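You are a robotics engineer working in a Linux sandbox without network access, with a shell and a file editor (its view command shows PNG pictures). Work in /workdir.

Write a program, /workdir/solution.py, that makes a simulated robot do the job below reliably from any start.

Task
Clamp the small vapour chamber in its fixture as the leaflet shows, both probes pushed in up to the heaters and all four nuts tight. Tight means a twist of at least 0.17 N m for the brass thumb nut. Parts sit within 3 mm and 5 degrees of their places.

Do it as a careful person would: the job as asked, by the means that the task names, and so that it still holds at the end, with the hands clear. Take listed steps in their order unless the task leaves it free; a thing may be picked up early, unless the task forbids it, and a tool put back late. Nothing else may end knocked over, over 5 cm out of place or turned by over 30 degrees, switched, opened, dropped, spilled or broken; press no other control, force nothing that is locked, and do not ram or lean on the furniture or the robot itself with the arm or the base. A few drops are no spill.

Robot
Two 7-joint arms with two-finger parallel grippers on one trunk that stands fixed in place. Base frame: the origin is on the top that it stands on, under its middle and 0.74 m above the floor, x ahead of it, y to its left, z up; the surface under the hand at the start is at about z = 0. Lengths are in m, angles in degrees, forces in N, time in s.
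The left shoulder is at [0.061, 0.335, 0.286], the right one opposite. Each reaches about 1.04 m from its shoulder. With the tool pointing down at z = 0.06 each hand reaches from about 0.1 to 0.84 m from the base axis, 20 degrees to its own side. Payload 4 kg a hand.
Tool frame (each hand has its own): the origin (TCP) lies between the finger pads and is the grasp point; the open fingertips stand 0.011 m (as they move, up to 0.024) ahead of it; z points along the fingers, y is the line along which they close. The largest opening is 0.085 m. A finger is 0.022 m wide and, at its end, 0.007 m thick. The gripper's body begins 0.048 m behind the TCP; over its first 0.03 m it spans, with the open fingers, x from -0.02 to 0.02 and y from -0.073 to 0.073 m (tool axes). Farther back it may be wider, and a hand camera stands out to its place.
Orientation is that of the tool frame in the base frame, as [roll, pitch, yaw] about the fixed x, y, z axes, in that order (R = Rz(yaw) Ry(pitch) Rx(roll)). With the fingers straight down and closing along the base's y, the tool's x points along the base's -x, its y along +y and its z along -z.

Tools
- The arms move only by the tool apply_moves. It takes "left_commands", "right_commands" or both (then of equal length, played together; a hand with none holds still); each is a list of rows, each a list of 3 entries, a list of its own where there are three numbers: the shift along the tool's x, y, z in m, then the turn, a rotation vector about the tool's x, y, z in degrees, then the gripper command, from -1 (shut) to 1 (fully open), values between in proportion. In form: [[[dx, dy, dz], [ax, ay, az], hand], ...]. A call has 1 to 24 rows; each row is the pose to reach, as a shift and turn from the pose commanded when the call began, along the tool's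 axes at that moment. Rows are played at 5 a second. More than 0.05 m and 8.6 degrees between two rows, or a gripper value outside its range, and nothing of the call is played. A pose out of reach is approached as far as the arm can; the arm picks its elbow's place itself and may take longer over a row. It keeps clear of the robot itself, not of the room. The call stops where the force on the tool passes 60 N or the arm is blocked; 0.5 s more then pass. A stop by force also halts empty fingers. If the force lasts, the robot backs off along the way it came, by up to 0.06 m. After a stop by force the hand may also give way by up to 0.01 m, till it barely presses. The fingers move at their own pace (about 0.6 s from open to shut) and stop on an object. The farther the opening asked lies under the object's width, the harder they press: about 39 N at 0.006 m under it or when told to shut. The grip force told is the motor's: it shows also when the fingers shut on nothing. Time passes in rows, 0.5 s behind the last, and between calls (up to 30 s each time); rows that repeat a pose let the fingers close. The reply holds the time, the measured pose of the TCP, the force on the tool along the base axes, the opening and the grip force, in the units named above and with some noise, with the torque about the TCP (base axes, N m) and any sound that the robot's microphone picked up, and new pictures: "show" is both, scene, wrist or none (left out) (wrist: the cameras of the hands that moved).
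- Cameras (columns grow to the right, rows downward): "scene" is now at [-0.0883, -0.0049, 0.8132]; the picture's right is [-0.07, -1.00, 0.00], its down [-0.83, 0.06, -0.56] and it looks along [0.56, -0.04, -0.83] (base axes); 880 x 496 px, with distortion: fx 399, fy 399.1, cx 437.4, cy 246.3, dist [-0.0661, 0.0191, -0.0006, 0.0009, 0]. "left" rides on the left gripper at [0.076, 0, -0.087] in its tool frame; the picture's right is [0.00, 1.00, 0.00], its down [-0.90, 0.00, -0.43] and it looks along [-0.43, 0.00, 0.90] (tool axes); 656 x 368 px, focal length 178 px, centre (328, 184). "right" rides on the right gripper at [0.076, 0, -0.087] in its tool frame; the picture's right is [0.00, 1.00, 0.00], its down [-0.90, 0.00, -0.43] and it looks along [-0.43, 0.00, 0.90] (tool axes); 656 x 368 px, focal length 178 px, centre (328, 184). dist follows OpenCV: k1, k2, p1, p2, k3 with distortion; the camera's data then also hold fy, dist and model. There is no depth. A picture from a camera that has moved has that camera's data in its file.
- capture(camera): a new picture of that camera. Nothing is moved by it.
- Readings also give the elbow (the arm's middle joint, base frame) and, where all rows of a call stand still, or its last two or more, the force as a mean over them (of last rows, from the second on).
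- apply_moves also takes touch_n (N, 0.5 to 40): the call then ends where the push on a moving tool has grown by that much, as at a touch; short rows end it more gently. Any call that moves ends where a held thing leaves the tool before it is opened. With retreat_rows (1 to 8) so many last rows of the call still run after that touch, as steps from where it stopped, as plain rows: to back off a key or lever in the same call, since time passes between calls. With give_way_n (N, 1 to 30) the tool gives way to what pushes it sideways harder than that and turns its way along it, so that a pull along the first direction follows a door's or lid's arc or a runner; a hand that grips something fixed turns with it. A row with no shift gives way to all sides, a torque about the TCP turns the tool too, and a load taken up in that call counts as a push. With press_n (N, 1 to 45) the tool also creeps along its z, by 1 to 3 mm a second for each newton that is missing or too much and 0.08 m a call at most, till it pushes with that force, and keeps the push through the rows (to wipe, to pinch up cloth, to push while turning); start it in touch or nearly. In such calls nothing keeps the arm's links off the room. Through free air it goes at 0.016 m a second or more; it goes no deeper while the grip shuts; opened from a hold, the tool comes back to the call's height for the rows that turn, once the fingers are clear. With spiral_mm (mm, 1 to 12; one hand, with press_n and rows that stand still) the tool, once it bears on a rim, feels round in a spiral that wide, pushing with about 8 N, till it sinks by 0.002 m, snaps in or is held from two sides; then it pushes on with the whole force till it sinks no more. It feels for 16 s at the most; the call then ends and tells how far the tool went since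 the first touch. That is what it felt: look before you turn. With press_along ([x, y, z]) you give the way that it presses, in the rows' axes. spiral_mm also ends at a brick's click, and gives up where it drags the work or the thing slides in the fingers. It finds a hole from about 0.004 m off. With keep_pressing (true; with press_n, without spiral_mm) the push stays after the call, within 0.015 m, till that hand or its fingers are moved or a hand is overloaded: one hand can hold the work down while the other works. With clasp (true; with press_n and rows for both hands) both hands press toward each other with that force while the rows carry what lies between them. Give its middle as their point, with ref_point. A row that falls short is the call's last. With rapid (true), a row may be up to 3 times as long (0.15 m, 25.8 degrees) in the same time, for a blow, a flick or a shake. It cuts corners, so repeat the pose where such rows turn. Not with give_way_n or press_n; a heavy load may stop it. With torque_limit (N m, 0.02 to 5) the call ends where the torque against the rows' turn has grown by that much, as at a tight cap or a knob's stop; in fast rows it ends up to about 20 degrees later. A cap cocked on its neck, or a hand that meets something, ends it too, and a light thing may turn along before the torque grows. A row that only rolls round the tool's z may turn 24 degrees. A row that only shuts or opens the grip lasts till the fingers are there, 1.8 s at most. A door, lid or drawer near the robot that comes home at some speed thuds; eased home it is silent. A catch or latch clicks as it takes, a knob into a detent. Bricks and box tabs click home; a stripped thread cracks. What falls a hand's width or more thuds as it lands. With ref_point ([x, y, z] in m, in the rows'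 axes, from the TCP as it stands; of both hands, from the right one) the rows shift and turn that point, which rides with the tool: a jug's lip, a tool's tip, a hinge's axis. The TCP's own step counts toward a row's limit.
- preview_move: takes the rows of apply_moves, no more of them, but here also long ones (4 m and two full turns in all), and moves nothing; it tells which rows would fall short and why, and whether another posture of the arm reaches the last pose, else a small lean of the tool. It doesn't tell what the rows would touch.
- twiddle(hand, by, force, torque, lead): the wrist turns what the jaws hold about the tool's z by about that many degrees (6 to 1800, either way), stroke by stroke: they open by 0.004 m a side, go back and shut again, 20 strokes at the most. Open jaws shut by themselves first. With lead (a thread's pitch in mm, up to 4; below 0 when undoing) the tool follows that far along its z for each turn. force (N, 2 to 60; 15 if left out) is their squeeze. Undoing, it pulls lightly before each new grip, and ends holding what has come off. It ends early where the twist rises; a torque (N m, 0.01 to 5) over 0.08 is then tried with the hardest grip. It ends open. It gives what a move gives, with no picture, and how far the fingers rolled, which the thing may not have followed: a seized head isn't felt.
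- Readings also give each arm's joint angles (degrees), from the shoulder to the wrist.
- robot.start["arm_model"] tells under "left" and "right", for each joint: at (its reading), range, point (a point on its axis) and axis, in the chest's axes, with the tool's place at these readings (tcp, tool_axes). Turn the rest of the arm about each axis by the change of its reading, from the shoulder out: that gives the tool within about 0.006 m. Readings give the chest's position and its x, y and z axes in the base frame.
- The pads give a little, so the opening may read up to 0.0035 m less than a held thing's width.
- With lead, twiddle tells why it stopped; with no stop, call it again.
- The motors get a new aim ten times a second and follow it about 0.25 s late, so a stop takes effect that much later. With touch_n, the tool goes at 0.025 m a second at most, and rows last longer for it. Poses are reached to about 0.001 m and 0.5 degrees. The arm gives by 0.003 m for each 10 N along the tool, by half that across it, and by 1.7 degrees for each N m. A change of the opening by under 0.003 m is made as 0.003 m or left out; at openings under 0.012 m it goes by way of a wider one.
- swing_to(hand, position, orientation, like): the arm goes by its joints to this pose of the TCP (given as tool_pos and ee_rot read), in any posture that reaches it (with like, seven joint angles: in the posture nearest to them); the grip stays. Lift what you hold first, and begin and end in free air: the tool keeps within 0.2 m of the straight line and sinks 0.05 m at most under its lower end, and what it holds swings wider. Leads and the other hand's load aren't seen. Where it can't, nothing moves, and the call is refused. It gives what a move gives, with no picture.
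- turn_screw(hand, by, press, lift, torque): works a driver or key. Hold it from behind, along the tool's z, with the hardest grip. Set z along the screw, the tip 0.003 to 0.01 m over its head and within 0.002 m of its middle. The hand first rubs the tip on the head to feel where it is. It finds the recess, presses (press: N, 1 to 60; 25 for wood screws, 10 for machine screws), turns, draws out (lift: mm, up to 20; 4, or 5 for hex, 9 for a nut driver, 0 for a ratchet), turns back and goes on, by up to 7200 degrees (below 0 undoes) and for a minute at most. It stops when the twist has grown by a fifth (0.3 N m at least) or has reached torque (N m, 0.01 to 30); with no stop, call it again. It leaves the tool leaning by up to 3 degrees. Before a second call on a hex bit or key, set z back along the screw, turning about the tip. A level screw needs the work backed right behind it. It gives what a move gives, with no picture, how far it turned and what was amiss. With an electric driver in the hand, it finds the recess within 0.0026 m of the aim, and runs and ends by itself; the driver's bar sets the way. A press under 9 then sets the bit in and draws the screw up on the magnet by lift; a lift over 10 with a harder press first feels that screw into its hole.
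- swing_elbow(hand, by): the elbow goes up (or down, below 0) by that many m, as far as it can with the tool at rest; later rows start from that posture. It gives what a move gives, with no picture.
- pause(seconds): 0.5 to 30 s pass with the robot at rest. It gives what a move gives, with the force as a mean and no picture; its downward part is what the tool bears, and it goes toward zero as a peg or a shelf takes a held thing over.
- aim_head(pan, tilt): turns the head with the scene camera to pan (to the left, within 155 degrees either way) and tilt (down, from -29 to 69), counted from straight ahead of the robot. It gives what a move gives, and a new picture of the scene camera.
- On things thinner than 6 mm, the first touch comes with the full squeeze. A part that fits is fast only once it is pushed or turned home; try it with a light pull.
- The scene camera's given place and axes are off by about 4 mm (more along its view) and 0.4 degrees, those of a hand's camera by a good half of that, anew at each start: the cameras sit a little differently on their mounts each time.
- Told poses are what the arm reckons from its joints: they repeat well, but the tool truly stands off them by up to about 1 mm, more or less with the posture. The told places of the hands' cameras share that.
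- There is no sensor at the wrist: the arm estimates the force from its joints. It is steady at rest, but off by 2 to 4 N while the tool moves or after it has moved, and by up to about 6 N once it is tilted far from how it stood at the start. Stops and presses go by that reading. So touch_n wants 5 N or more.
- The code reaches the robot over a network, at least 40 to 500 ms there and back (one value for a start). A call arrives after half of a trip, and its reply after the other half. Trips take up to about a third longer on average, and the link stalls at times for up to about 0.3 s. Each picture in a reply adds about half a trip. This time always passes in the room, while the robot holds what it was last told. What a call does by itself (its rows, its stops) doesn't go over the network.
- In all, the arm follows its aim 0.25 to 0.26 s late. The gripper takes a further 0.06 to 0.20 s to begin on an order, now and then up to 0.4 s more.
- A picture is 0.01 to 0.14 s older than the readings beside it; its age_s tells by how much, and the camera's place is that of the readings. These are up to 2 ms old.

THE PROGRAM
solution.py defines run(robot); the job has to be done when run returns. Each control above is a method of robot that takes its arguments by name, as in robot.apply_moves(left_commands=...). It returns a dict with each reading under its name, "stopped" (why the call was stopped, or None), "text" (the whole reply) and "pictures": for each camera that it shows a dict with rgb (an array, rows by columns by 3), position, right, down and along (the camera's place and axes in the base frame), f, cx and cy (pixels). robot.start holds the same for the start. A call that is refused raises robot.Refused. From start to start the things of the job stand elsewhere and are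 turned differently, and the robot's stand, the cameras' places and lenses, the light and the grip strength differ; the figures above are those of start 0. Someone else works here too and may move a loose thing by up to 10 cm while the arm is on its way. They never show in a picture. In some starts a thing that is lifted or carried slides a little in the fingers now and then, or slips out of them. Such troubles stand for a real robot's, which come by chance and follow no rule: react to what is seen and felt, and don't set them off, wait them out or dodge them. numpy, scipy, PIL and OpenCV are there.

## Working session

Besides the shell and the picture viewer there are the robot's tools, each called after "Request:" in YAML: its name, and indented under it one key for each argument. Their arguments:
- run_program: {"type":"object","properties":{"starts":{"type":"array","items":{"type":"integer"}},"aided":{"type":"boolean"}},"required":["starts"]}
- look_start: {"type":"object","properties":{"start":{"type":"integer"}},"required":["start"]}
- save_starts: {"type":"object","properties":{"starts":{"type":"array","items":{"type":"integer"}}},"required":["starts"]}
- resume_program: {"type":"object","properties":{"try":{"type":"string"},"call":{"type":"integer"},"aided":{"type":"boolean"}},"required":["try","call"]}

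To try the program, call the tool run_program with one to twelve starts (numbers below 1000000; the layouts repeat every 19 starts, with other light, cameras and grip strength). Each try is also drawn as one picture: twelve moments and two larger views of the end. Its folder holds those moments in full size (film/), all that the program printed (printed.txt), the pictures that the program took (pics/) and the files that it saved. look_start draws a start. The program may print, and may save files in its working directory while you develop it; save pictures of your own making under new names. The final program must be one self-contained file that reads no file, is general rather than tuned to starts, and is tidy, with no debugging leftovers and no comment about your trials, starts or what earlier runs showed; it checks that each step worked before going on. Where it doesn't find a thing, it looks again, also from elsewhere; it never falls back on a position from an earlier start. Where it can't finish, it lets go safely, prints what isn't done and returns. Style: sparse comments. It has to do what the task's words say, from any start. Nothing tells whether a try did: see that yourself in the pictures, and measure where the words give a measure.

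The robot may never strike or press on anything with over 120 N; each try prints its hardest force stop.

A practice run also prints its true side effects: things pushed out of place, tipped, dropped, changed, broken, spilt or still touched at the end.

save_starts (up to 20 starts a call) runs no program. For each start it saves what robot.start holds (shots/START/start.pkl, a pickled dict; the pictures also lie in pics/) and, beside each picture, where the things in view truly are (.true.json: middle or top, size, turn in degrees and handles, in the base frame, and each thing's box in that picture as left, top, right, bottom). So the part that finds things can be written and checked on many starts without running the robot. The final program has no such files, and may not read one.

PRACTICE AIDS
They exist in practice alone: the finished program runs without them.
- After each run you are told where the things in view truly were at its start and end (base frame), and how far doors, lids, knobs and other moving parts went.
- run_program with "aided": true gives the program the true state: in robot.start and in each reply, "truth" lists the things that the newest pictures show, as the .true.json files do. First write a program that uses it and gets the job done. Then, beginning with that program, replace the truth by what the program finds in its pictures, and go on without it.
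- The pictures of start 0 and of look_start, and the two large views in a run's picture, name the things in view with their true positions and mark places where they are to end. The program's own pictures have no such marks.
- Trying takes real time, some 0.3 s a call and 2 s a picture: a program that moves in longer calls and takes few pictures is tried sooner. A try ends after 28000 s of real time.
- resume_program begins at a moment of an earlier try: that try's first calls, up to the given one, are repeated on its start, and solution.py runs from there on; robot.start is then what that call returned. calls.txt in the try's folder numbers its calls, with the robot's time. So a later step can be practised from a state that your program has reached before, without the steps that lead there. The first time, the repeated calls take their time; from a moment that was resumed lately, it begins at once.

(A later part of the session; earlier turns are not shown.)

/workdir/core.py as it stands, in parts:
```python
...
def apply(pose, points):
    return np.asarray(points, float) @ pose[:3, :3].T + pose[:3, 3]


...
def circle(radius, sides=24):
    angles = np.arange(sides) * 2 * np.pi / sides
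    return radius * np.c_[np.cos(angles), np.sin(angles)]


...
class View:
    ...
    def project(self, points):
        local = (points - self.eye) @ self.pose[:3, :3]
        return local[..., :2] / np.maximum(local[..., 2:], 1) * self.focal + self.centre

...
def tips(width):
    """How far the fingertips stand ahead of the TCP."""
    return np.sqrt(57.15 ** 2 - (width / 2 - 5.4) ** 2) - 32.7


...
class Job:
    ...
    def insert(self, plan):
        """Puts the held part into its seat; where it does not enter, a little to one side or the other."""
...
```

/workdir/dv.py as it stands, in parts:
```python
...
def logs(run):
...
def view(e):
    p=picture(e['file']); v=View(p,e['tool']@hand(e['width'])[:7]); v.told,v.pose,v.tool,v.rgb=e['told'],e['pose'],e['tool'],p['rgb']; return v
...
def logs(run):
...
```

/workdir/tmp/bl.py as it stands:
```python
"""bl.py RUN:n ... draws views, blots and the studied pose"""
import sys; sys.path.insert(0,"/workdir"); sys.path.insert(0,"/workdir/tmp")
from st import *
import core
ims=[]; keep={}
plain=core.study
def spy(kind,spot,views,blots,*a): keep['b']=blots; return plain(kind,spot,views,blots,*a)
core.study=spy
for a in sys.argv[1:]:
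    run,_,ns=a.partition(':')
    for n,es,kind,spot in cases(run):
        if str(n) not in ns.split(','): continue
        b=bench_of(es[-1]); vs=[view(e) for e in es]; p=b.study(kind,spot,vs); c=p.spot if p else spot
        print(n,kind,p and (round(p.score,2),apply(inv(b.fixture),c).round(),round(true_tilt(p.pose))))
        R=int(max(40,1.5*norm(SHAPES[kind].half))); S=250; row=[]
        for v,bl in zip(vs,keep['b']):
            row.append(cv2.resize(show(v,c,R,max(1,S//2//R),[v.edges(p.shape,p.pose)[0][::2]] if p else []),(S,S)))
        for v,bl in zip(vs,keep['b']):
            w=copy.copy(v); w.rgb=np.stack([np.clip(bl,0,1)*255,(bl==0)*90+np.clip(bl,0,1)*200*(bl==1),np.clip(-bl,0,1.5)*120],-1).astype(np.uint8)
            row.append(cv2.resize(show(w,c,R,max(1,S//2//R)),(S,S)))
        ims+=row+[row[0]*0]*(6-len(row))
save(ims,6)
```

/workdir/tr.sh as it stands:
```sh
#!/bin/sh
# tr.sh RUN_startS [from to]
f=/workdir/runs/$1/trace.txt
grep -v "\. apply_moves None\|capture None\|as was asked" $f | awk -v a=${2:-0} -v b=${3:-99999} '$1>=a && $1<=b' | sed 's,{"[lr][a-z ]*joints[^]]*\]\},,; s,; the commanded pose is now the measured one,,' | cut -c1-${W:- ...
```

Request:
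run_program:
  starts: [2,6,7,8,11,13]
  aided: true

```text
start 2: the program ran to its end; ended at 1000 s after 684 calls; force stops 0; side effects: none; picture: runs/021_start2/film.png
truly, at the start (base frame, m): heater cradle middle [0.242, 0.247, 0.009], turned 53.0 degrees; copper heater middle [0.26, 0.403, 0.012], turned 146.0 degrees; thermocouple probe middle [0.33, -0.477, 0.008], turned -168.0 degrees; copper heater middle [0.391, 0.32, 0.012], turned 98.0 degrees; thermocouple probe middle [0.422, -0.263, 0.008], turned -156.0 degrees; small vapour chamber middle [0.432, 0.208, 0.002], turned -83.0 degrees; flanged heat sink middle [0.567, 0.413, 0.016], turned -71.0 degrees; spacer sleeve middle [0.258, -0.276, 0.013], turned 167.0 degrees; spacer sleeve middle [0.179, -0.325, 0.013], turned 114.0 degrees; spacer sleeve middle [0.226, -0.186, 0.013], turned -122.0 degrees; spacer sleeve middle [0.254, -0.328, 0.013], turned -73.0 degrees; brass thumb nut middle [0.45, -0.042, 0.009], turned -136.0 degrees; brass thumb nut middle [0.466, -0.172, 0.009], turned -126.0 degrees; brass thumb nut middle [0.229, -0.06, 0.009], turned -28.0 degrees; brass thumb nut middle [0.312, -0.26, 0.009], turned 155.0 degrees; test stack leaflet middle [0.601, 0.04, 0.133], turned -89.0 degrees
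truly, at the end (base frame, m): heater cradle middle [0.37, 0.01, 0.021], turned 90.0 degrees; copper heater middle [0.37, -0.009, 0.03], turned 90.0 degrees; thermocouple probe middle [0.373, 0.05, 0.038], turned -98.0 degrees; copper heater middle [0.371, 0.03, 0.03], turned 90.0 degrees; thermocouple probe middle [0.321, 0.03, 0.02], turned 180.0 degrees; small vapour chamber middle [0.432, 0.208, 0.002], turned -83.0 degrees; flanged heat sink middle [0.567, 0.413, 0.016], turned -71.0 degrees; spacer sleeve middle [0.258, -0.276, 0.013], turned 167.0 degrees; spacer sleeve middle [0.179, -0.325, 0.013], turned 114.0 degrees; spacer sleeve middle [0.226, -0.186, 0.013], turned -122.0 degrees; spacer sleeve middle [0.254, -0.328, 0.013], turned -73.0 degrees; brass thumb nut middle [0.45, -0.042, 0.009], turned -136.0 degrees; brass thumb nut middle [0.466, -0.172, 0.009], turned -126.0 degrees; brass thumb nut middle [0.229, -0.06, 0.009], turned -28.0 degrees; brass thumb nut middle [0.312, -0.26, 0.009], turned 155.0 degrees
Trying again: the part has slipped out of the fingers.
Trying again: the part has slipped out of the fingers.
Trying again: the part has slipped out of the fingers.
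Trying again: the part has slipped out of the fingers.
Trying again: no probe can be taken.
Trying again: no probe can be taken.
Trying again: no probe can be taken.
Trying again: no probe can be taken.
Not finished, since the probe 2 does not get into its seat. Not done: probe 2, chamber, heat sink, sleeve 1, sleeve 2, sleeve 3, sleeve 4, nut 1, nut 2, nut 3, nut 4.

start 6: the program ran to its end; ended at 420 s after 235 calls; force stops 0; side effects: none; picture: runs/021_start6/film.png
truly, at the start (base frame, m): heater cradle middle [0.202, 0.136, 0.009], turned -125.0 degrees; copper heater middle [0.272, 0.401, 0.012], turned 112.0 degrees; thermocouple probe middle [0.317, -0.159, 0.008], turned 170.0 degrees; copper heater middle [0.308, 0.255, 0.012], turned -153.0 degrees; thermocouple probe middle [0.4, -0.152, 0.008], turned 15.0 degrees; small vapour chamber middle [0.451, 0.174, 0.002], turned -90.0 degrees; flanged heat sink middle [0.428, 0.361, 0.016], turned -16.0 degrees; spacer sleeve middle [0.303, -0.299, 0.013], turned -100.0 degrees; spacer sleeve middle [0.328, 0.154, 0.013], turned 135.0 degrees; spacer sleeve middle [0.213, -0.179, 0.013], turned 161.0 degrees; spacer sleeve middle [0.436, 0.013, 0.013], turned 40.0 degrees; brass thumb nut middle [0.361, -0.366, 0.009], turned 100.0 degrees; brass thumb nut middle [0.456, 0.071, 0.009], turned -77.0 degrees; brass thumb nut middle [0.496, -0.318, 0.009], turned -21.0 degrees; brass thumb nut middle [0.206, -0.127, 0.009], turned -5.0 degrees; test stack leaflet middle [0.61, 0.022, 0.133], turned -92.0 degrees
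truly, at the end (base frame, m): heater cradle middle [0.37, 0.011, 0.021], turned -90.0 degrees; copper heater middle [0.272, 0.401, 0.012], turned 112.0 degrees; thermocouple probe middle [0.317, -0.159, 0.008], turned 170.0 degrees; copper heater middle [0.224, 0.012, 0.01], turned -147.0 degrees; thermocouple probe middle [0.4, -0.152, 0.008], turned 15.0 degrees; small vapour chamber middle [0.451, 0.174, 0.002], turned -90.0 degrees; flanged heat sink middle [0.428, 0.361, 0.016], turned -16.0 degrees; spacer sleeve middle [0.303, -0.299, 0.013], turned -100.0 degrees; spacer sleeve middle [0.245, 0.167, 0.013], turned 140.0 degrees; spacer sleeve middle [0.213, -0.179, 0.013], turned 161.0 degrees; spacer sleeve middle [0.436, 0.013, 0.013], turned 40.0 degrees; brass thumb nut middle [0.361, -0.366, 0.009], turned 100.0 degrees; brass thumb nut middle [0.456, 0.071, 0.009], turned -77.0 degrees; brass thumb nut middle [0.496, -0.318, 0.009], turned -21.0 degrees; brass thumb nut middle [0.206, -0.127, 0.009], turned -5.0 degrees
Trying again: the part has slipped out of the fingers.
Trying again: no heater can be taken.
Trying again: no heater can be taken.
Trying again: no heater can be taken.
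Trying again: no heater can be taken.
Not finished, since the heater 1 does not get into its seat. Not done: heater 1, heater 2, probe 1, probe 2, chamber, heat sink, sleeve 1, sleeve 2, sleeve 3, sleeve 4, nut 1, nut 2, nut 3, nut 4.

start 7: the program ran to its end; ended at 3492 s after 1438 calls; force stops 0; side effects: none; picture: runs/021_start7/film.png
truly, at the start (base frame, m): heater cradle middle [0.108, -0.031, 0.009], turned -18.0 degrees; copper heater middle [0.321, 0.311, 0.012], turned -11.0 degrees; thermocouple probe middle [0.399, -0.212, 0.008], turned -178.0 degrees; copper heater middle [0.199, 0.156, 0.012], turned -77.0 degrees; thermocouple probe middle [0.366, -0.402, 0.008], turned -109.0 degrees; small vapour chamber middle [0.411, 0.098, 0.002], turned -70.0 degrees; flanged heat sink middle [0.405, 0.279, 0.016], turned -92.0 degrees; spacer sleeve middle [0.223, -0.45, 0.013], turned 81.0 degrees; spacer sleeve middle [0.379, -0.459, 0.013], turned -78.0 degrees; spacer sleeve middle [0.148, -0.224, 0.013], turned 107.0 degrees; spacer sleeve middle [0.334, -0.502, 0.013], turned -20.0 degrees; brass thumb nut middle [0.544, -0.417, 0.009], turned 123.0 degrees; brass thumb nut middle [0.419, -0.084, 0.009], turned -11.0 degrees; brass thumb nut middle [0.186, -0.169, 0.009], turned 158.0 degrees; brass thumb nut middle [0.362, -0.302, 0.009], turned -92.0 degrees; test stack leaflet middle [0.569, -0.114, 0.133], turned -90.0 degrees
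truly, at the end (base frame, m): heater cradle middle [0.321, -0.09, 0.021], turned -90.0 degrees; thermocouple probe middle [0.271, -0.07, 0.02], turned -90.0 degrees; thermocouple probe middle [0.271, -0.11, 0.02], turned -89.0 degrees; flanged heat sink middle [0.321, -0.09, 0.061], turned -90.0 degrees; spacer sleeve middle [0.348, -0.027, 0.066], turned -158.0 degrees; spacer sleeve middle [0.292, -0.152, 0.066], turned -154.0 degrees; spacer sleeve middle [0.292, -0.028, 0.066], turned 139.0 degrees; spacer sleeve middle [0.306, 0.134, 0.007], turned 13.0 degrees; brass thumb nut middle [0.292, -0.152, 0.088], turned 154.0 degrees; brass thumb nut middle [0.292, -0.028, 0.088], turned -12.0 degrees; brass thumb nut middle [0.348, -0.028, 0.088], turned 163.0 degrees; brass thumb nut middle [0.348, -0.152, 0.088], turned -151.0 degrees
Trying again: the part has slipped out of the fingers.
Trying again: the part has slipped out of the fingers.
Trying again: the part has slipped out of the fingers.
Trying again: the part has slipped out of the fingers.
Trying again: the part has slipped out of the fingers.
Trying again: no sleeve can be taken.
Trying again: the part has slipped out of the fingers.
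Trying again: the part has slipped out of the fingers.
Trying again: the part has slipped out of the fingers.
Trying again: the part has slipped out of the fingers.
The stack is built and clamped.

start 8: the program ran to its end; ended at 1888 s after 864 calls; force stops 0; side effects: none; picture: runs/021_start8/film.png
truly, at the start (base frame, m): heater cradle middle [0.193, 0.173, 0.009], turned -132.0 degrees; copper heater middle [0.292, 0.167, 0.012], turned 96.0 degrees; thermocouple probe middle [0.308, -0.168, 0.008], turned 66.0 degrees; copper heater middle [0.308, 0.291, 0.012], turned -113.0 degrees; thermocouple probe middle [0.086, -0.063, 0.008], turned 37.0 degrees; small vapour chamber middle [0.442, 0.186, 0.002], turned -72.0 degrees; flanged heat sink middle [0.485, 0.364, 0.016], turned 170.0 degrees; spacer sleeve middle [0.1, -0.233, 0.013], turned 9.0 degrees; spacer sleeve middle [0.101, -0.14, 0.013], turned 98.0 degrees; spacer sleeve middle [0.152, -0.074, 0.013], turned -96.0 degrees; spacer sleeve middle [0.453, -0.023, 0.013], turned 93.0 degrees; brass thumb nut middle [0.495, -0.283, 0.009], turned -52.0 degrees; brass thumb nut middle [0.296, -0.249, 0.009], turned 89.0 degrees; brass thumb nut middle [0.392, -0.257, 0.009], turned -112.0 degrees; brass thumb nut middle [0.473, -0.167, 0.009], turned 37.0 degrees; test stack leaflet middle [0.621, 0.027, 0.133], turned -89.0 degrees
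truly, at the end (base frame, m): heater cradle middle [0.37, 0.01, 0.021], turned -90.0 degrees; thermocouple probe middle [0.321, 0.03, 0.02], turned -91.0 degrees; thermocouple probe middle [0.321, -0.01, 0.02], turned -89.0 degrees; flanged heat sink middle [0.371, 0.009, 0.061], turned 90.0 degrees; spacer sleeve middle [0.1, -0.233, 0.013], turned 9.0 degrees; spacer sleeve middle [0.101, -0.14, 0.013], turned 98.0 degrees; spacer sleeve middle [0.28, 0.009, 0.019], turned 116.0 degrees; spacer sleeve middle [0.342, 0.071, 0.066], turned 41.0 degrees; brass thumb nut middle [0.495, -0.283, 0.009], turned -52.0 degrees; brass thumb nut middle [0.296, -0.249, 0.009], turned 89.0 degrees; brass thumb nut middle [0.392, -0.257, 0.009], turned -112.0 degrees; brass thumb nut middle [0.473, -0.167, 0.009], turned 37.0 degrees
Trying again: the part has slipped out of the fingers.
Trying again: the probe 1 does not go in.
Trying again: the fingers closed to 41 mm on the chamber.
Trying again: the part has slipped out of the fingers.
Trying again: the part has slipped out of the fingers.
Trying again: the part has slipped out of the fingers.
Trying again: no sleeve can be taken.
Trying again: no sleeve can be taken.
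Trying again: no sleeve can be taken.
Trying again: no sleeve can be taken.
Not finished, since the sleeve 2 does not get into its seat. Not done: sleeve 2, sleeve 3, sleeve 4, nut 1, nut 2, nut 3, nut 4.

start 11: the program ran to its end; ended at 1036 s after 580 calls; force stops 0; side effects: none; picture: runs/021_start11/film.png
truly, at the start (base frame, m): heater cradle middle [0.247, 0.201, 0.009], turned -150.0 degrees; copper heater middle [0.088, 0.077, 0.012], turned 49.0 degrees; thermocouple probe middle [0.162, 0.079, 0.008], turned 112.0 degrees; copper heater middle [0.347, 0.402, 0.012], turned 48.0 degrees; thermocouple probe middle [0.212, -0.106, 0.008], turned 115.0 degrees; small vapour chamber middle [0.359, 0.218, 0.012], turned -91.0 degrees; flanged heat sink middle [0.565, 0.358, 0.016], turned -36.0 degrees; spacer sleeve middle [0.331, -0.256, 0.013], turned 64.0 degrees; spacer sleeve middle [0.369, -0.338, 0.013], turned 150.0 degrees; spacer sleeve middle [0.46, -0.457, 0.013], turned 66.0 degrees; spacer sleeve middle [0.294, -0.286, 0.013], turned -128.0 degrees; brass thumb nut middle [0.339, -0.177, 0.009], turned -92.0 degrees; brass thumb nut middle [0.244, -0.202, 0.009], turned 180.0 degrees; brass thumb nut middle [0.168, -0.004, 0.009], turned -63.0 degrees; brass thumb nut middle [0.241, -0.263, 0.009], turned 117.0 degrees; test stack leaflet middle [0.544, -0.019, 0.133], turned -94.0 degrees
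truly, at the end (base frame, m): heater cradle middle [0.37, 0.01, 0.021], turned -90.0 degrees; copper heater middle [0.37, 0.03, 0.03], turned 0.0 degrees; thermocouple probe middle [0.42, 0.023, 0.023], turned -87.0 degrees; copper heater middle [0.37, -0.01, 0.03], turned 0.0 degrees; thermocouple probe middle [0.212, -0.106, 0.008], turned 115.0 degrees; small vapour chamber middle [0.359, 0.218, 0.012], turned -91.0 degrees; flanged heat sink middle [0.565, 0.358, 0.016], turned -36.0 degrees; spacer sleeve middle [0.331, -0.256, 0.013], turned 64.0 degrees; spacer sleeve middle [0.369, -0.338, 0.013], turned 150.0 degrees; spacer sleeve middle [0.46, -0.457, 0.013], turned 66.0 degrees; spacer sleeve middle [0.294, -0.286, 0.013], turned -128.0 degrees; brass thumb nut middle [0.339, -0.177, 0.009], turned -92.0 degrees; brass thumb nut middle [0.244, -0.202, 0.009], turned 180.0 degrees; brass thumb nut middle [0.168, -0.004, 0.009], turned -63.0 degrees; brass thumb nut middle [0.241, -0.263, 0.009], turned 117.0 degrees
Trying again: the part has slipped out of the fingers.
Trying again: the part has slipped out of the fingers.
Trying again: no probe can be taken.
Trying again: no probe can be taken.
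Trying again: no probe can be taken.
Trying again: no probe can be taken.
Not finished, since the probe 1 does not get into its seat. Not done: probe 1, probe 2, chamber, heat sink, sleeve 1, sleeve 2, sleeve 3, sleeve 4, nut 1, nut 2, nut 3, nut 4.

start 13: the program ran to its end; ended at 744 s after 528 calls; force stops 0; side effects: none; picture: runs/021_start13/film.png
truly, at the start (base frame, m): heater cradle middle [0.326, -0.081, 0.009], turned -150.0 degrees; copper heater middle [0.115, 0.161, 0.012], turned 18.0 degrees; thermocouple probe middle [0.632, 0.057, 0.008], turned 10.0 degrees; copper heater middle [0.379, 0.151, 0.012], turned 89.0 degrees; thermocouple probe middle [0.693, -0.094, 0.008], turned 134.0 degrees; small vapour chamber middle [0.265, 0.05, 0.01], turned 5.0 degrees; flanged heat sink middle [0.175, -0.174, 0.016], turned -122.0 degrees; spacer sleeve middle [0.799, 0.137, 0.013], turned 61.0 degrees; spacer sleeve middle [0.655, -0.021, 0.013], turned -80.0 degrees; spacer sleeve middle [0.534, 0.163, 0.013], turned -95.0 degrees; spacer sleeve middle [0.451, -0.186, 0.013], turned -116.0 degrees; brass thumb nut middle [0.459, 0.174, 0.009], turned 109.0 degrees; brass thumb nut middle [0.799, 0.003, 0.009], turned 68.0 degrees; brass thumb nut middle [0.822, 0.286, 0.009], turned 10.0 degrees; brass thumb nut middle [0.857, -0.125, 0.009], turned -34.0 degrees; test stack leaflet middle [0.433, 0.319, 0.133], turned 0.0 degrees
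truly, at the end (base frame, m): heater cradle middle [0.49, 0.07, 0.021], turned 180.0 degrees; copper heater middle [0.509, 0.071, 0.03], turned 180.0 degrees; thermocouple probe middle [0.47, 0.021, 0.02], turned 0.0 degrees; copper heater middle [0.469, 0.071, 0.03], turned 0.0 degrees; thermocouple probe middle [0.491, 0.019, 0.027], turned 96.0 degrees; small vapour chamber middle [0.265, 0.05, 0.01], turned 5.0 degrees; flanged heat sink middle [0.175, -0.174, 0.016], turned -122.0 degrees; spacer sleeve middle [0.799, 0.137, 0.013], turned 61.0 degrees; spacer sleeve middle [0.655, -0.021, 0.013], turned -80.0 degrees; spacer sleeve middle [0.534, 0.163, 0.013], turned -95.0 degrees; spacer sleeve middle [0.451, -0.186, 0.013], turned -116.0 degrees; brass thumb nut middle [0.459, 0.174, 0.009], turned 109.0 degrees; brass thumb nut middle [0.799, 0.003, 0.009], turned 68.0 degrees; brass thumb nut middle [0.822, 0.286, 0.009], turned 10.0 degrees; brass thumb nut middle [0.857, -0.125, 0.009], turned -34.0 degrees; wiring chart middle [0.49, 0.561, 0.133], turned -180.0 degrees
Trying again: the part has slipped out of the fingers.
Trying again: no probe can be taken.
Trying again: no probe can be taken.
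Trying again: no probe can be taken.
Trying again: no probe can be taken.
Not finished, since the probe 2 does not get into its seat. Not done: probe 2, chamber, heat sink, sleeve 1, sleeve 2, sleeve 3, sleeve 4, nut 1, nut 2, nut 3, nut 4.
```

```bash
cd /workdir
for s in 2 6 11 13 8; do echo "== $s"; n=$(grep INJECTED runs/021_start$s/trace.txt | tail -1 | awk '{print $1}'); W=150 ./tr.sh 021_start$s $n 2000 | grep -v "PRINT\|glance\|audit\|follow" | sed 's/  */ /g' | head -9; done
```

```text
== 2
 283 432.3 INJECTED probe 2 [27.1 9.9] 58 0.0
 295 444.6 study probe [397.3 19.9 58. ] F[44. 11. 8.]t0 s0.92 TRUTH [93. 11. 7.]t0 [-49. 20. 19.]t90 
 295 444.6 plan <R c7.8 probe[436.4 20.7 8.6] y-180 t0 s0.86 p1.1S w16 t0,0 probe 2> 
 304 462.6 take w15.9 held [-0.3 0. 0.2 0. 0. 0. ] j[ 36. 48. -11. 91. 12. 42. -53.] 
 306 469.6 . apply_moves stopped in row 18 (right hand): the held thing left the tool {} [0.3639, 0.0285, 0.0908] [-0.4, -0.2, 0.0] [0.02, 0.16, -0
 306 469.6 TROUBLE in go the part has slipped out of the fingers
 318 481.6 study probe [363.7 28.7 71.6] F[10. 37. 20.]t0 s0.56 TRUTH [ 3. 40. 37.]t90 [-49. 20. 19.]t90 
 318 481.6 plan NONE probe[377.7 70.5 20.6] y-84 t0 s0.56 p1.0S 
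 327 494.4 study probe [377.7 70.5 20.6] F[ 3. 39. 37.]t89 s0.64 TRUTH [ 3. 40. 37.]t90 [-49. 20. 19.]t90 
== 6
 68 105.2 INJECTED heater 1 [-69.9 14.5] 28 0.0
 80 115.2 study heater [299.3 25.5 28.1] F[-70. 13. 22.]t90 s0.44 TRUTH [-69. 14. 24.]t0 
 80 115.2 plan <R c26.6 heater[299.1 23.9 22.2] y-5 t90 s0.44 p1.0S w25 t36,60 via[226.4 10.9 11.7]y-45t0> 
 85 123.9 agrees True heater[299.1 23.9 22.2] y-5 t90 s0.44 p1.0S 
 89 131.4 take w21.6 held [ 0.5 -0.2 -0.4 -0. -0. -0. ] j[ 70. 54. -10. 86. 33. 73. -11.] 
 106 155.7 study heater [226.4 10.9 11.7] F[-145. 1. 10.]t90 s0.89 TRUTH [-145. 1. 10.]t90 
 106 155.7 set_down . cpu7
 106 155.7 plan <L c19.8 heater[224.1 12.9 10.2] y-177 t90 s0.79 p1.0S w20 t30,60 via[256.4 220.9 11.7]y45t0> 
 110 170.4 REFUSED swing_to it found no way there; nothing moved
== 11
 198 315.4 INJECTED probe 1 [17.7 10.9] 55 0.0
 210 329.1 study probe [387.7 20.3 54.6] F[11. 10. 49.]t144 s0.74 TRUTH [50. 13. 23.]t34 
 210 329.1 plan NONE probe[399.9 21. 35.2] y3 t36 s0.74 p1.0S cpu3
 219 344.2 study probe [399.9 21. 35.2] F[ 8. 10. 50.]t146 s0.69 TRUTH [50. 13. 23.]t34 
 219 344.2 plan NONE probe[398.2 20.7 36.8] y2 t34 s0.69 p1.0S 
 228 360.8 study probe [398.2 20.7 36.8] F[ 8. 10. 50.]t146 s0.70 TRUTH [50. 13. 23.]t34 
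 228 360.8 plan NONE probe[397.8 20.7 36.6] y2 t34 s0.70 p1.0S 
 238 379.4 study probe [397.8 20.7 36.6] F[ 9. 10. 49.]t147 s0.70 TRUTH [50. 13. 23.]t34 
 238 379.4 plan NONE probe[399.4 20.9 35.7] y2 t33 s0.70 p1.0S 
== 13
 142 218.4 INJECTED probe 2 [-78.7 5.3] 40 0.0
 155 231.1 study probe [484.4 -10.2 39.5] F[-50. -1. 20.]t0 s0.67 TRUTH [-49. 19. 19.]t0 [-51. -2. 26.]t90 
 155 231.1 plan NONE probe[493.1 -4.5 20.5] y-264 t0 s0.67 p1.0S 
 165 245.7 study probe [493.1 -4.5 20.5] F[-50. -1. 20.]t0 s0.71 TRUTH [-49. 19. 19.]t0 [-51. -2. 26.]t90 
 165 245.7 plan NONE probe[493. -4.3 20.5] y-264 t0 s0.71 p1.0S 
 175 259.0 study probe [493. -4.3 20.5] F[-50. 0. 20.]t0 s0.73 TRUTH [-49. 19. 19.]t0 [-51. -2. 26.]t90 
 175 259.0 plan NONE probe[492.7 -4.3 20.5] y-262 t0 s0.73 p1.0S 
 184 271.9 study probe [492.7 -4.3 20.5] F[-51. 0. 20.]t0 s0.73 TRUTH [-49. 19. 19.]t0 [-51. -2. 26.]t90 
 184 271.9 plan NONE probe[492.6 -4.6 20.5] y-261 t0 s0.73 p1.0S 
== 8
 484 702.0 INJECTED sleeve 2 [-75.1 11.3] 46 0.0
 496 712.2 study sleeve [295. 21.8 46.2] F[-90. -2. 20.]t90 s0.83 TRUTH [-91. -1. 18.]t90 [-29. 61. 65.]t0 cpu3
 496 712.2 plan NONE sleeve[280.3 8.9 21.2] y26 t90 s0.83 p1.0S cpu17
 505 740.3 study sleeve [280.3 8.9 21.2] F[-91. -1. 20.]t90 s0.83 TRUTH [-91. -1. 18.]t90 [-29. 61. 65.]t0 cpu3
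 505 740.3 plan NONE sleeve[280.1 9.1 21.2] y26 t90 s0.83 p1.0S cpu18
 515 770.7 study sleeve [280.1 9.1 21.2] F[-91. -2. 20.]t90 s0.80 TRUTH [-91. -1. 18.]t90 [-29. 61. 65.]t0 cpu3
 515 770.7 plan NONE sleeve[280.1 8.9 21.2] y26 t90 s0.80 p1.0S cpu18
 524 800.0 study sleeve [280.1 8.9 21.2] F[-91. -2. 20.]t90 s0.82 TRUTH [-91. -1. 18.]t90 [-29. 61. 65.]t0 
 524 800.0 plan NONE sleeve[279.9 8.9 21.2] y26 t90 s0.82 p1.0S cpu18
```

```bash
cd /workdir && W=150 ./tr.sh 021_start7 0 2000 | grep "sleeve" | grep -v "PRINT\|glance\|audit\|follow\|agrees\|take " | sed 's/  */ /g' | awk '{c=$0; gsub(/ cpu[0-9]+/,"",c); print c}' | head -52
```

```text
 469 816.4 plan <L c8.4 sleeve[ 147.7 -223.8 13. ] y0 t0 s0.94 p1.4 w16 t0,0 sleeve 1> 
 485 843.2 insert sleeve 1 [-0.4 0.1 0.5 0. 0.1 -0. ] 
 489 847.6 plan <R c4.2 sleeve[ 378.6 -458.9 13. ] y0 t0 s0.90 p0.8 w16 t0,0 sleeve 2> 
 511 886.2 INJECTED sleeve 2 [ 43.7 -28.2] 82 0.0
 523 900.2 study sleeve [ 363.1 -118. 81.3] F[ 74. -30. 8.]t90 s0.86 TRUTH [ 74. -30. 6.]t90 [-28. 62. 65.]t0
 535 924.4 plan <R c10.2 sleeve[ 394. -120.4 8.7] y-8 t90 s0.76 p1.2S w16 t0,0 via[ 417.1 -150.1 8.2]y-180t90>
 563 974.0 study sleeve [ 417.1 -150.1 8.2] F[ 95. -61. 8.]t90 s0.80 TRUTH [ 96. -61. 6.]t90 [-28. 62. 65.]t0
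 563 974.0 plan <R c4.5 sleeve[ 415.3 -151.4 8.7] y0 t90 s0.82 p1.0S w16 t0,0 via[ 417.4 -149.1 8.7]y-180t90>
 588 1020.2 study sleeve [ 417.4 -149.1 8.7] F[ 96. -61. 8.]t90 s0.73 TRUTH [ 97. -61. 6.]t90 [-28. 62. 65.]t0 
 588 1020.2 plan <R c6.2 sleeve[ 415.8 -151.2 8.7] y0 t90 s0.82 p1.0S w16 t0,0 via[ 417.4 -149.1 8.7]y-45t90>
 614 1073.1 study sleeve [ 417.4 -149.1 8.7] F[ 97. -61. 8.]t90 s0.93 TRUTH [ 98. -61. 6.]t90 [-28. 62. 65.]t0
 614 1073.1 plan <R c5.3 sleeve[ 418.6 -151.1 8.8] y-44 t90 s0.77 p1.0S w26.0 t2,0 via[ 417.4 -149.1 8.7]y-90t90>
 639 1121.4 study sleeve [ 417.4 -149.1 8.7] F[ 96. -59. 8.]t90 s0.88 TRUTH [ 96. -59. 6.]t90 [-28. 62. 65.]t0
 639 1121.4 plan <R c19.1 sleeve[ 415.3 -149.7 8.7] y-5 t90 s0.76 p1.0S w16 t30,60 via[ 417.4 -149.1 13.7]y-90t0>
 651 1151.4 study sleeve [ 415.3 -149.7 8.7] F[ 96. -60. 8.]t90 s0.87 TRUTH [ 96. -59. 6.]t90 [-28. 62. 65.]t0
 651 1151.4 plan <R c19.1 sleeve[ 417.7 -147.3 8.7] y11 t90 s0.79 p0.9S w16 t30,60 via[ 417.4 -149.1 13.7]y-90t0>
 663 1181.2 study sleeve [ 417.7 -147.3 8.7] F[ 96. -59. 8.]t90 s0.88 TRUTH [ 96. -59. 6.]t90 [-28. 62. 65.]t0
 663 1181.2 plan <R c19.2 sleeve[ 417.7 -147.3 8.7] y-18 t90 s0.82 p0.9S w16 t30,60 via[ 417.4 -149.1 13.7]y-90t0>
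 675 1210.6 study sleeve [ 417.7 -147.3 8.7] F[ 96. -59. 8.]t90 s0.87 TRUTH [ 96. -59. 6.]t90 [-28. 62. 65.]t0
 675 1210.6 plan <R c19.1 sleeve[ 417.5 -147.6 8.7] y-4 t90 s0.81 p0.9S w16 t30,60 via[ 417.4 -149.1 13.7]y-90t0>
 688 1241.0 study sleeve [ 417.5 -147.6 8.7] F[ 97. -59. 8.]t90 s0.86 TRUTH [ 96. -59. 6.]t90 [-28. 62. 65.]t0
 688 1241.0 plan <R c19.1 sleeve[ 417.8 -147.8 8.7] y5 t90 s0.80 p0.9S w16 t30,60 via[ 417.4 -149.1 13.7]y-90t0>
 700 1270.7 study sleeve [ 417.8 -147.8 8.7] F[ 97. -59. 8.]t90 s0.86 TRUTH [ 96. -59. 6.]t90 [-28. 62. 65.]t0
 700 1270.7 plan <R c19.1 sleeve[ 417.9 -147.7 8.7] y3 t90 s0.80 p0.9S w16 t30,60 via[ 417.4 -149.1 13.7]y-90t0>
 713 1300.5 study sleeve [ 417.9 -147.7 8.7] F[ 96. -59. 8.]t90 s0.85 TRUTH [ 96. -59. 6.]t90 [-28. 62. 65.]t0
 713 1300.5 plan <R c19.1 sleeve[ 415.6 -149.6 8.7] y-31 t90 s0.74 p1.0S w16 t30,60 via[ 417.4 -149.1 13.7]y-90t0>
 725 1329.9 study sleeve [ 415.6 -149.6 8.7] F[ 96. -59. 8.]t90 s0.88 TRUTH [ 96. -59. 6.]t90 [-28. 62. 65.]t0
 725 1329.9 plan <R c19.1 sleeve[ 415.8 -150.2 8.7] y-168 t90 s0.76 p1.0S w16 t30,60 via[ 417.4 -149.1 13.7]y-90t0>
 737 1358.3 study sleeve [ 415.8 -150.2 8.7] F[ 96. -59. 8.]t90 s0.89 TRUTH [ 96. -59. 6.]t90 [-28. 62. 65.]t0
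 737 1358.3 plan <R c19.2 sleeve[ 417.5 -147.1 8.7] y-31 t90 s0.81 p0.9S w16 t30,60 via[ 417.4 -149.1 13.7]y-90t0>
 749 1386.8 study sleeve [ 417.5 -147.1 8.7] F[ 97. -59. 8.]t90 s0.84 TRUTH [ 96. -59. 6.]t90 [-28. 62. 65.]t0
 749 1386.8 plan <R c19.2 sleeve[ 417.9 -147.3 8.7] y1 t90 s0.79 p0.8S w16 t30,60 via[ 417.4 -149.1 13.7]y-90t0>
 761 1414.5 study sleeve [ 417.9 -147.3 8.7] F[ 96. -59. 8.]t90 s0.84 TRUTH [ 96. -59. 6.]t90 [-28. 62. 65.]t0
 761 1414.5 plan <R c19.1 sleeve[ 415.5 -149.7 8.7] y-37 t90 s0.75 p1.0S w16 t30,60 via[ 417.4 -149.1 13.7]y-90t0>
 773 1443.5 study sleeve [ 415.5 -149.7 8.7] F[ 96. -59. 8.]t90 s0.89 TRUTH [ 96. -59. 6.]t90 [-28. 62. 65.]t0
 773 1443.5 plan <R c19.1 sleeve[ 416. -150. 8.7] y1 t90 s0.77 p1.0S w16 t30,60 via[ 417.4 -149.1 13.7]y-90t0>
 785 1472.9 study sleeve [ 416. -150. 8.7] F[ 96. -59. 8.]t90 s0.86 TRUTH [ 96. -59. 6.]t90 [-28. 62. 65.]t0
 785 1472.9 plan <R c19.2 sleeve[ 417.8 -147.2 8.7] y-1 t90 s0.80 p0.8S w16 t30,60 via[ 417.4 -149.1 13.7]y-90t0>
 797 1501.8 study sleeve [ 417.8 -147.2 8.7] F[ 96. -59. 8.]t90 s0.86 TRUTH [ 96. -59. 6.]t90 [-28. 62. 65.]t0
 797 1501.8 plan <R c19.1 sleeve[ 415.4 -149.6 8.7] y-10 t90 s0.76 p1.0S w16 t30,60 via[ 417.4 -149.1 13.7]y-90t0>
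 809 1529.9 study sleeve [ 415.4 -149.6 8.7] F[ 96. -60. 8.]t90 s0.88 TRUTH [ 96. -59. 6.]t90 [-28. 62. 65.]t0
 809 1529.9 plan <R c19.1 sleeve[ 415.8 -150.3 8.7] y-7 t90 s0.75 p1.0S w16 t30,60 via[ 417.4 -149.1 13.7]y-90t0>
 821 1559.4 study sleeve [ 415.8 -150.3 8.7] F[ 96. -59. 8.]t90 s0.87 TRUTH [ 96. -59. 6.]t90 [-28. 62. 65.]t0
 821 1559.4 plan <R c19.1 sleeve[ 417.7 -147.3 8.7] y89 t90 s0.79 p0.9S w16 t30,60 via[ 417.4 -149.1 13.7]y-90t0>
 846 1608.5 study sleeve [ 417.4 -149.1 13.7] F[ 97. -57. 13.]t0 s0.92 TRUTH [ 98. -58. 12.]t180 [-28. 62. 65.]t0
 846 1608.5 plan <R c3.6 sleeve[ 417.8 -148.7 13.7] y-9 t0 s0.96 p1.0S w16 t0,0 sleeve 2> 
 860 1635.0 insert sleeve 2 [-0.4 -0.2 0.3 -0.3 -0.2 0.1] 
 864 1639.8 plan <R c7.4 sleeve[ 224.6 -450.5 13. ] y0 t0 s0.89 p1.2 w16 t12,12 sleeve 3> 
 881 1670.0 INJECTED sleeve 3 [-48.3 -41.2] 79 0.0
 899 1698.4 study sleeve [ 271.8 -130.9 78.6] F[-49. -42. 25.]t0 s0.93 TRUTH [-48. -41. 25.]t0 [ 29. -62. 66.]t180 [-28. 62. 66.]t0
 899 1698.4 plan <L c17.1 sleeve[ 270.8 -131.6 25.2] y-5 t0 s0.93 p1.0S w16 t8,8 via[177.2 -89.8 13.2]y-240t0>
 924 1747.9 study sleeve [177.2 -89.8 13.2] F[-142. -0. 13.]t0 s0.94 TRUTH [-142. -0. 13.]t0 [ 29. -62. 66.]t180 [-28. 62. 66.]t0 
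```

```bash
cd /workdir && W=150 ./tr.sh 021_start7 925 1200 | grep -v "PRINT\|glance\|follow\|agrees\|twiddle\|screw" | sed 's/  */ /g' | head -26; echo ...; W=210 ./tr.sh 021_start7 640 690 | grep -v "PRINT\|glance\|follow\|study\|plan" | sed 's/  */ /g' | head -5;  echo ...; W=150 ./tr.sh 021_start6 106 150 | grep -v "PRINT\|glance\|follow\|study" | sed 's/  */ /g' | head -12; echo; W=150 ./tr.sh 021_start2 327 400 | grep "plan"| sed 's/  */ /g' | head -3
```

```text
 934 1762.7 audit -> None 
 934 1762.7 plan <L c4.7 sleeve[178.6 -91. 13.2] y2 t0 s0.96 p1.0S w16 t0,0 sleeve 3> 
 945 1779.1 take w14.7 held [-0.5 0. -0.3 0. 0. 0. ] j[ 44. 50. -47. 107. 50. 46. 59.] 
 953 1793.5 insert sleeve 3 [ 0.1 0.5 0. -0.1 0.1 -0.2] 
 957 1798.1 plan <R c4.5 sleeve[ 333. -501.1 13. ] y0 t0 s0.79 p1.0 w16 t0,0 sleeve 4> 
 969 1817.1 take w15.7 held [-0.3 0. 0.1 0. 0. 0. ] j[-35. 32. -3. 129. 6. 19. 42.] 
 977 1834.5 INJECTED sleeve 4 [-4.8 64.6] 94 48.00000000000001
 989 1848.4 study sleeve [314.9 -25.3 93.6] F[-56. -53. 39.]t90 s0.45 TRUTH [28. 62. 65.]t0 [ 28. -63. 65.]t180 [-27. 62. 65.]t0 [-13. 224. 6.]
1002 1872.4 study sleeve [ 264. -142.6 39.3] F[ 27. -61. 66.]t0 s0.51 TRUTH [28. 63. 66.]t0 [ 28. -62. 66.]t180 [-27. 62. 66.]t0 cpu7
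1002 1872.4 plan <R c9.9 sleeve[ 346.9 -151.3 66.2] y12 t0 s0.51 p1.0S w16 t0,0 via[ 417.1 -150.1 13.2]y-210t0> cpu5
1017 1910.9 take w15.7 held [1. 0. 0.2 0. 0. 0. ] j[ 29. 26. -4. 124. 4. 30. -69.] 
1021 1919.8 feel [ 0.3 0.4 -5.4 -0. 0.2 0. ] F[2.1 0.7 0.9] 
1033 1933.8 study sleeve [ 417.1 -150.1 13.2] F[ 98. -62. 13.]t0 s0.87 TRUTH 
1033 1933.8 set_down . cpu5
1046 1958.1 audit -> None 
1046 1958.1 plan <R c4.9 sleeve[ 416.8 -151.8 13.7] y-11 t0 s0.89 p1.0S w16 t0,0 sleeve 4> 
1059 1980.7 take w15.0 held [-0.3 0. 0.3 0. 0. 0. ] j[ 19. 37. -10. 115. 12. 29. -18.] 
1067 1994.9 insert sleeve 4 [ 0.1 -0.1 0.4 -0.1 -0. 0.1] 
1071 1999.3 plan <R c3.5 nut[418.3 -84.3 8.5] y0 t0 s0.87 p1.0 w25 t0,0 nut 1> 
1080 2012.6 take w24.8 held [-0.2 0. 0. 0. 0. 0. ] j[ 7. 49. -42. 108. 47. 43. 89.] 
1086 2023.2 insert nut 1 [-0.3 -0.3 6.3 0.1 0.1 -0.2] 
1093 2203.4 plan <R c3.6 nut[ 363.2 -302.3 8.5] y0 t0 s0.92 p1.0 w25 t0,0 nut 2> 
1102 2214.4 take w24.8 held [-0.2 0. -0.1 0. 0. 0. ] j[ 17. 32. 16. 134. -29. 17. -6.] 
1108 2226.6 INJECTED nut 2 [-36.1 17.9] 97 0.0
1120 2239.9 study nut [283. -72.2 97.5] F[-37. 18. 62.]t0 s0.73 TRUTH [-28. 62. 87.]t0 [-134. -79. 8.]t0 [-37. 18. 61.]t0 cpu7
1120 2239.9 plan <R c15.1 nut[283.2 -71.8 62.2] y-6 t0 s0.73 p1.0S w25 t15,15 via[147.1 -90.5 9.2]y-90t0> cpu5
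...
...
 106 155.7 set_down . cpu7
 106 155.7 audit -> None 
 106 155.7 plan <L c19.8 heater[224.1 12.9 10.2] y-177 t90 s0.79 p1.0S w20 t30,60 via[256.4 220.9 11.7]y45t0> 
 110 170.4 REFUSED swing_to it found no way there; nothing moved
 114 175.8 agrees False heater[225.8 11.5 10.2] y-179 t90 s0.63 p1.0S 
 114 175.8 plan <L c18.8 heater[225.8 11.5 10.2] y-179 t90 s0.63 p1.0S w20 t30,60 via[316.4 190.9 10.8]y90t0> 
 118 182.6 agrees False heater[225.6 11.8 10.2] y-179 t90 s0.69 p1.0S 
 118 182.6 plan <L c18.8 heater[225.6 11.8 10.2] y-179 t90 s0.69 p1.0S w20 t30,60 via[316.4 190.9 10.8]y90t0> 
 121 188.1 agrees False heater[225.3 11.9 10.2] y-178 t90 s0.60 p1.0S 
 121 188.1 plan <L c18.7 heater[225.3 11.9 10.2] y-178 t90 s0.60 p1.0S w20 t30,60 via[316.4 190.9 10.8]y90t0> 
 124 193.9 agrees False heater[225.4 11.7 10.2] y-176 t90 s0.47 p1.0S 
 124 193.9 plan <L c18.7 heater[225.4 11.7 10.2] y-176 t90 s0.47 p1.0S w20 t30,60 via[316.4 190.9 10.8]y90t0> 

 327 494.4 plan NONE probe[375.5 70.5 26.6] y-11 t89 s0.64 p1.0S 
 336 507.2 plan NONE probe[375.8 70.5 26.3] y-7 t90 s0.65 p1.0S 
 345 520.2 plan NONE probe[375.7 70.4 26.4] y-5 t89 s0.65 p1.0S 
```

```bash
cd /workdir
cat > tmp/fing.py <<'E'
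import sys; sys.path.insert(0,"/workdir")
from dv import *
L=logs('021_start6'); e=[x for x in L if x['width']>84 and x['file']][7]; v=view(e)
im=cv2.imread(e['file'] if e['file'].endswith('png') else e['file'].replace('.json','.png')); k=5
im=cv2.resize(im,None,fx=k,fy=k,interpolation=cv2.INTER_CUBIC); w=e['width']; tip=tips(w)
def pt(x,y,z): return tuple(((v.project(apply(v.tool,(x,y,z)))+.5)*k).astype(int))
for dz in range(0,61,10):
    for dy in (0,7.5,15,22.5,30): cv2.circle(im,pt(10,w/2+dy,tip-dz),2,(0,0,255) if dy in(0,15,30) else (0,255,255),-1)
a=np.array(pt(10,w/2,tip)); cv2.imwrite('/workdir/tmp/a.png',cv2.convertScaleAbs(im[a[1]-120:a[1]+520,a[0]-120:a[0]+680],alpha=1.6,beta=10))
E
python3 tmp/fing.py
```

```text
(no output)
```

View /workdir/tmp/a.png

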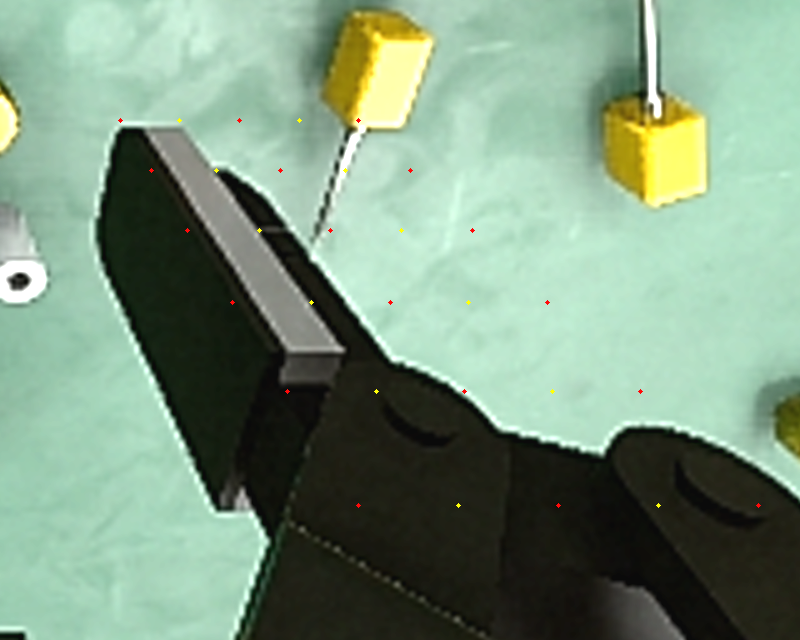

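```bash
cd /workdir && OMP_NUM_THREADS=1 python3 tmp/bl.py 021_start7:989 2>&1 | tail -3
```

```text
989 sleeve (np.float64(0.49), array([ 8., 80., 42.]), 83)
```

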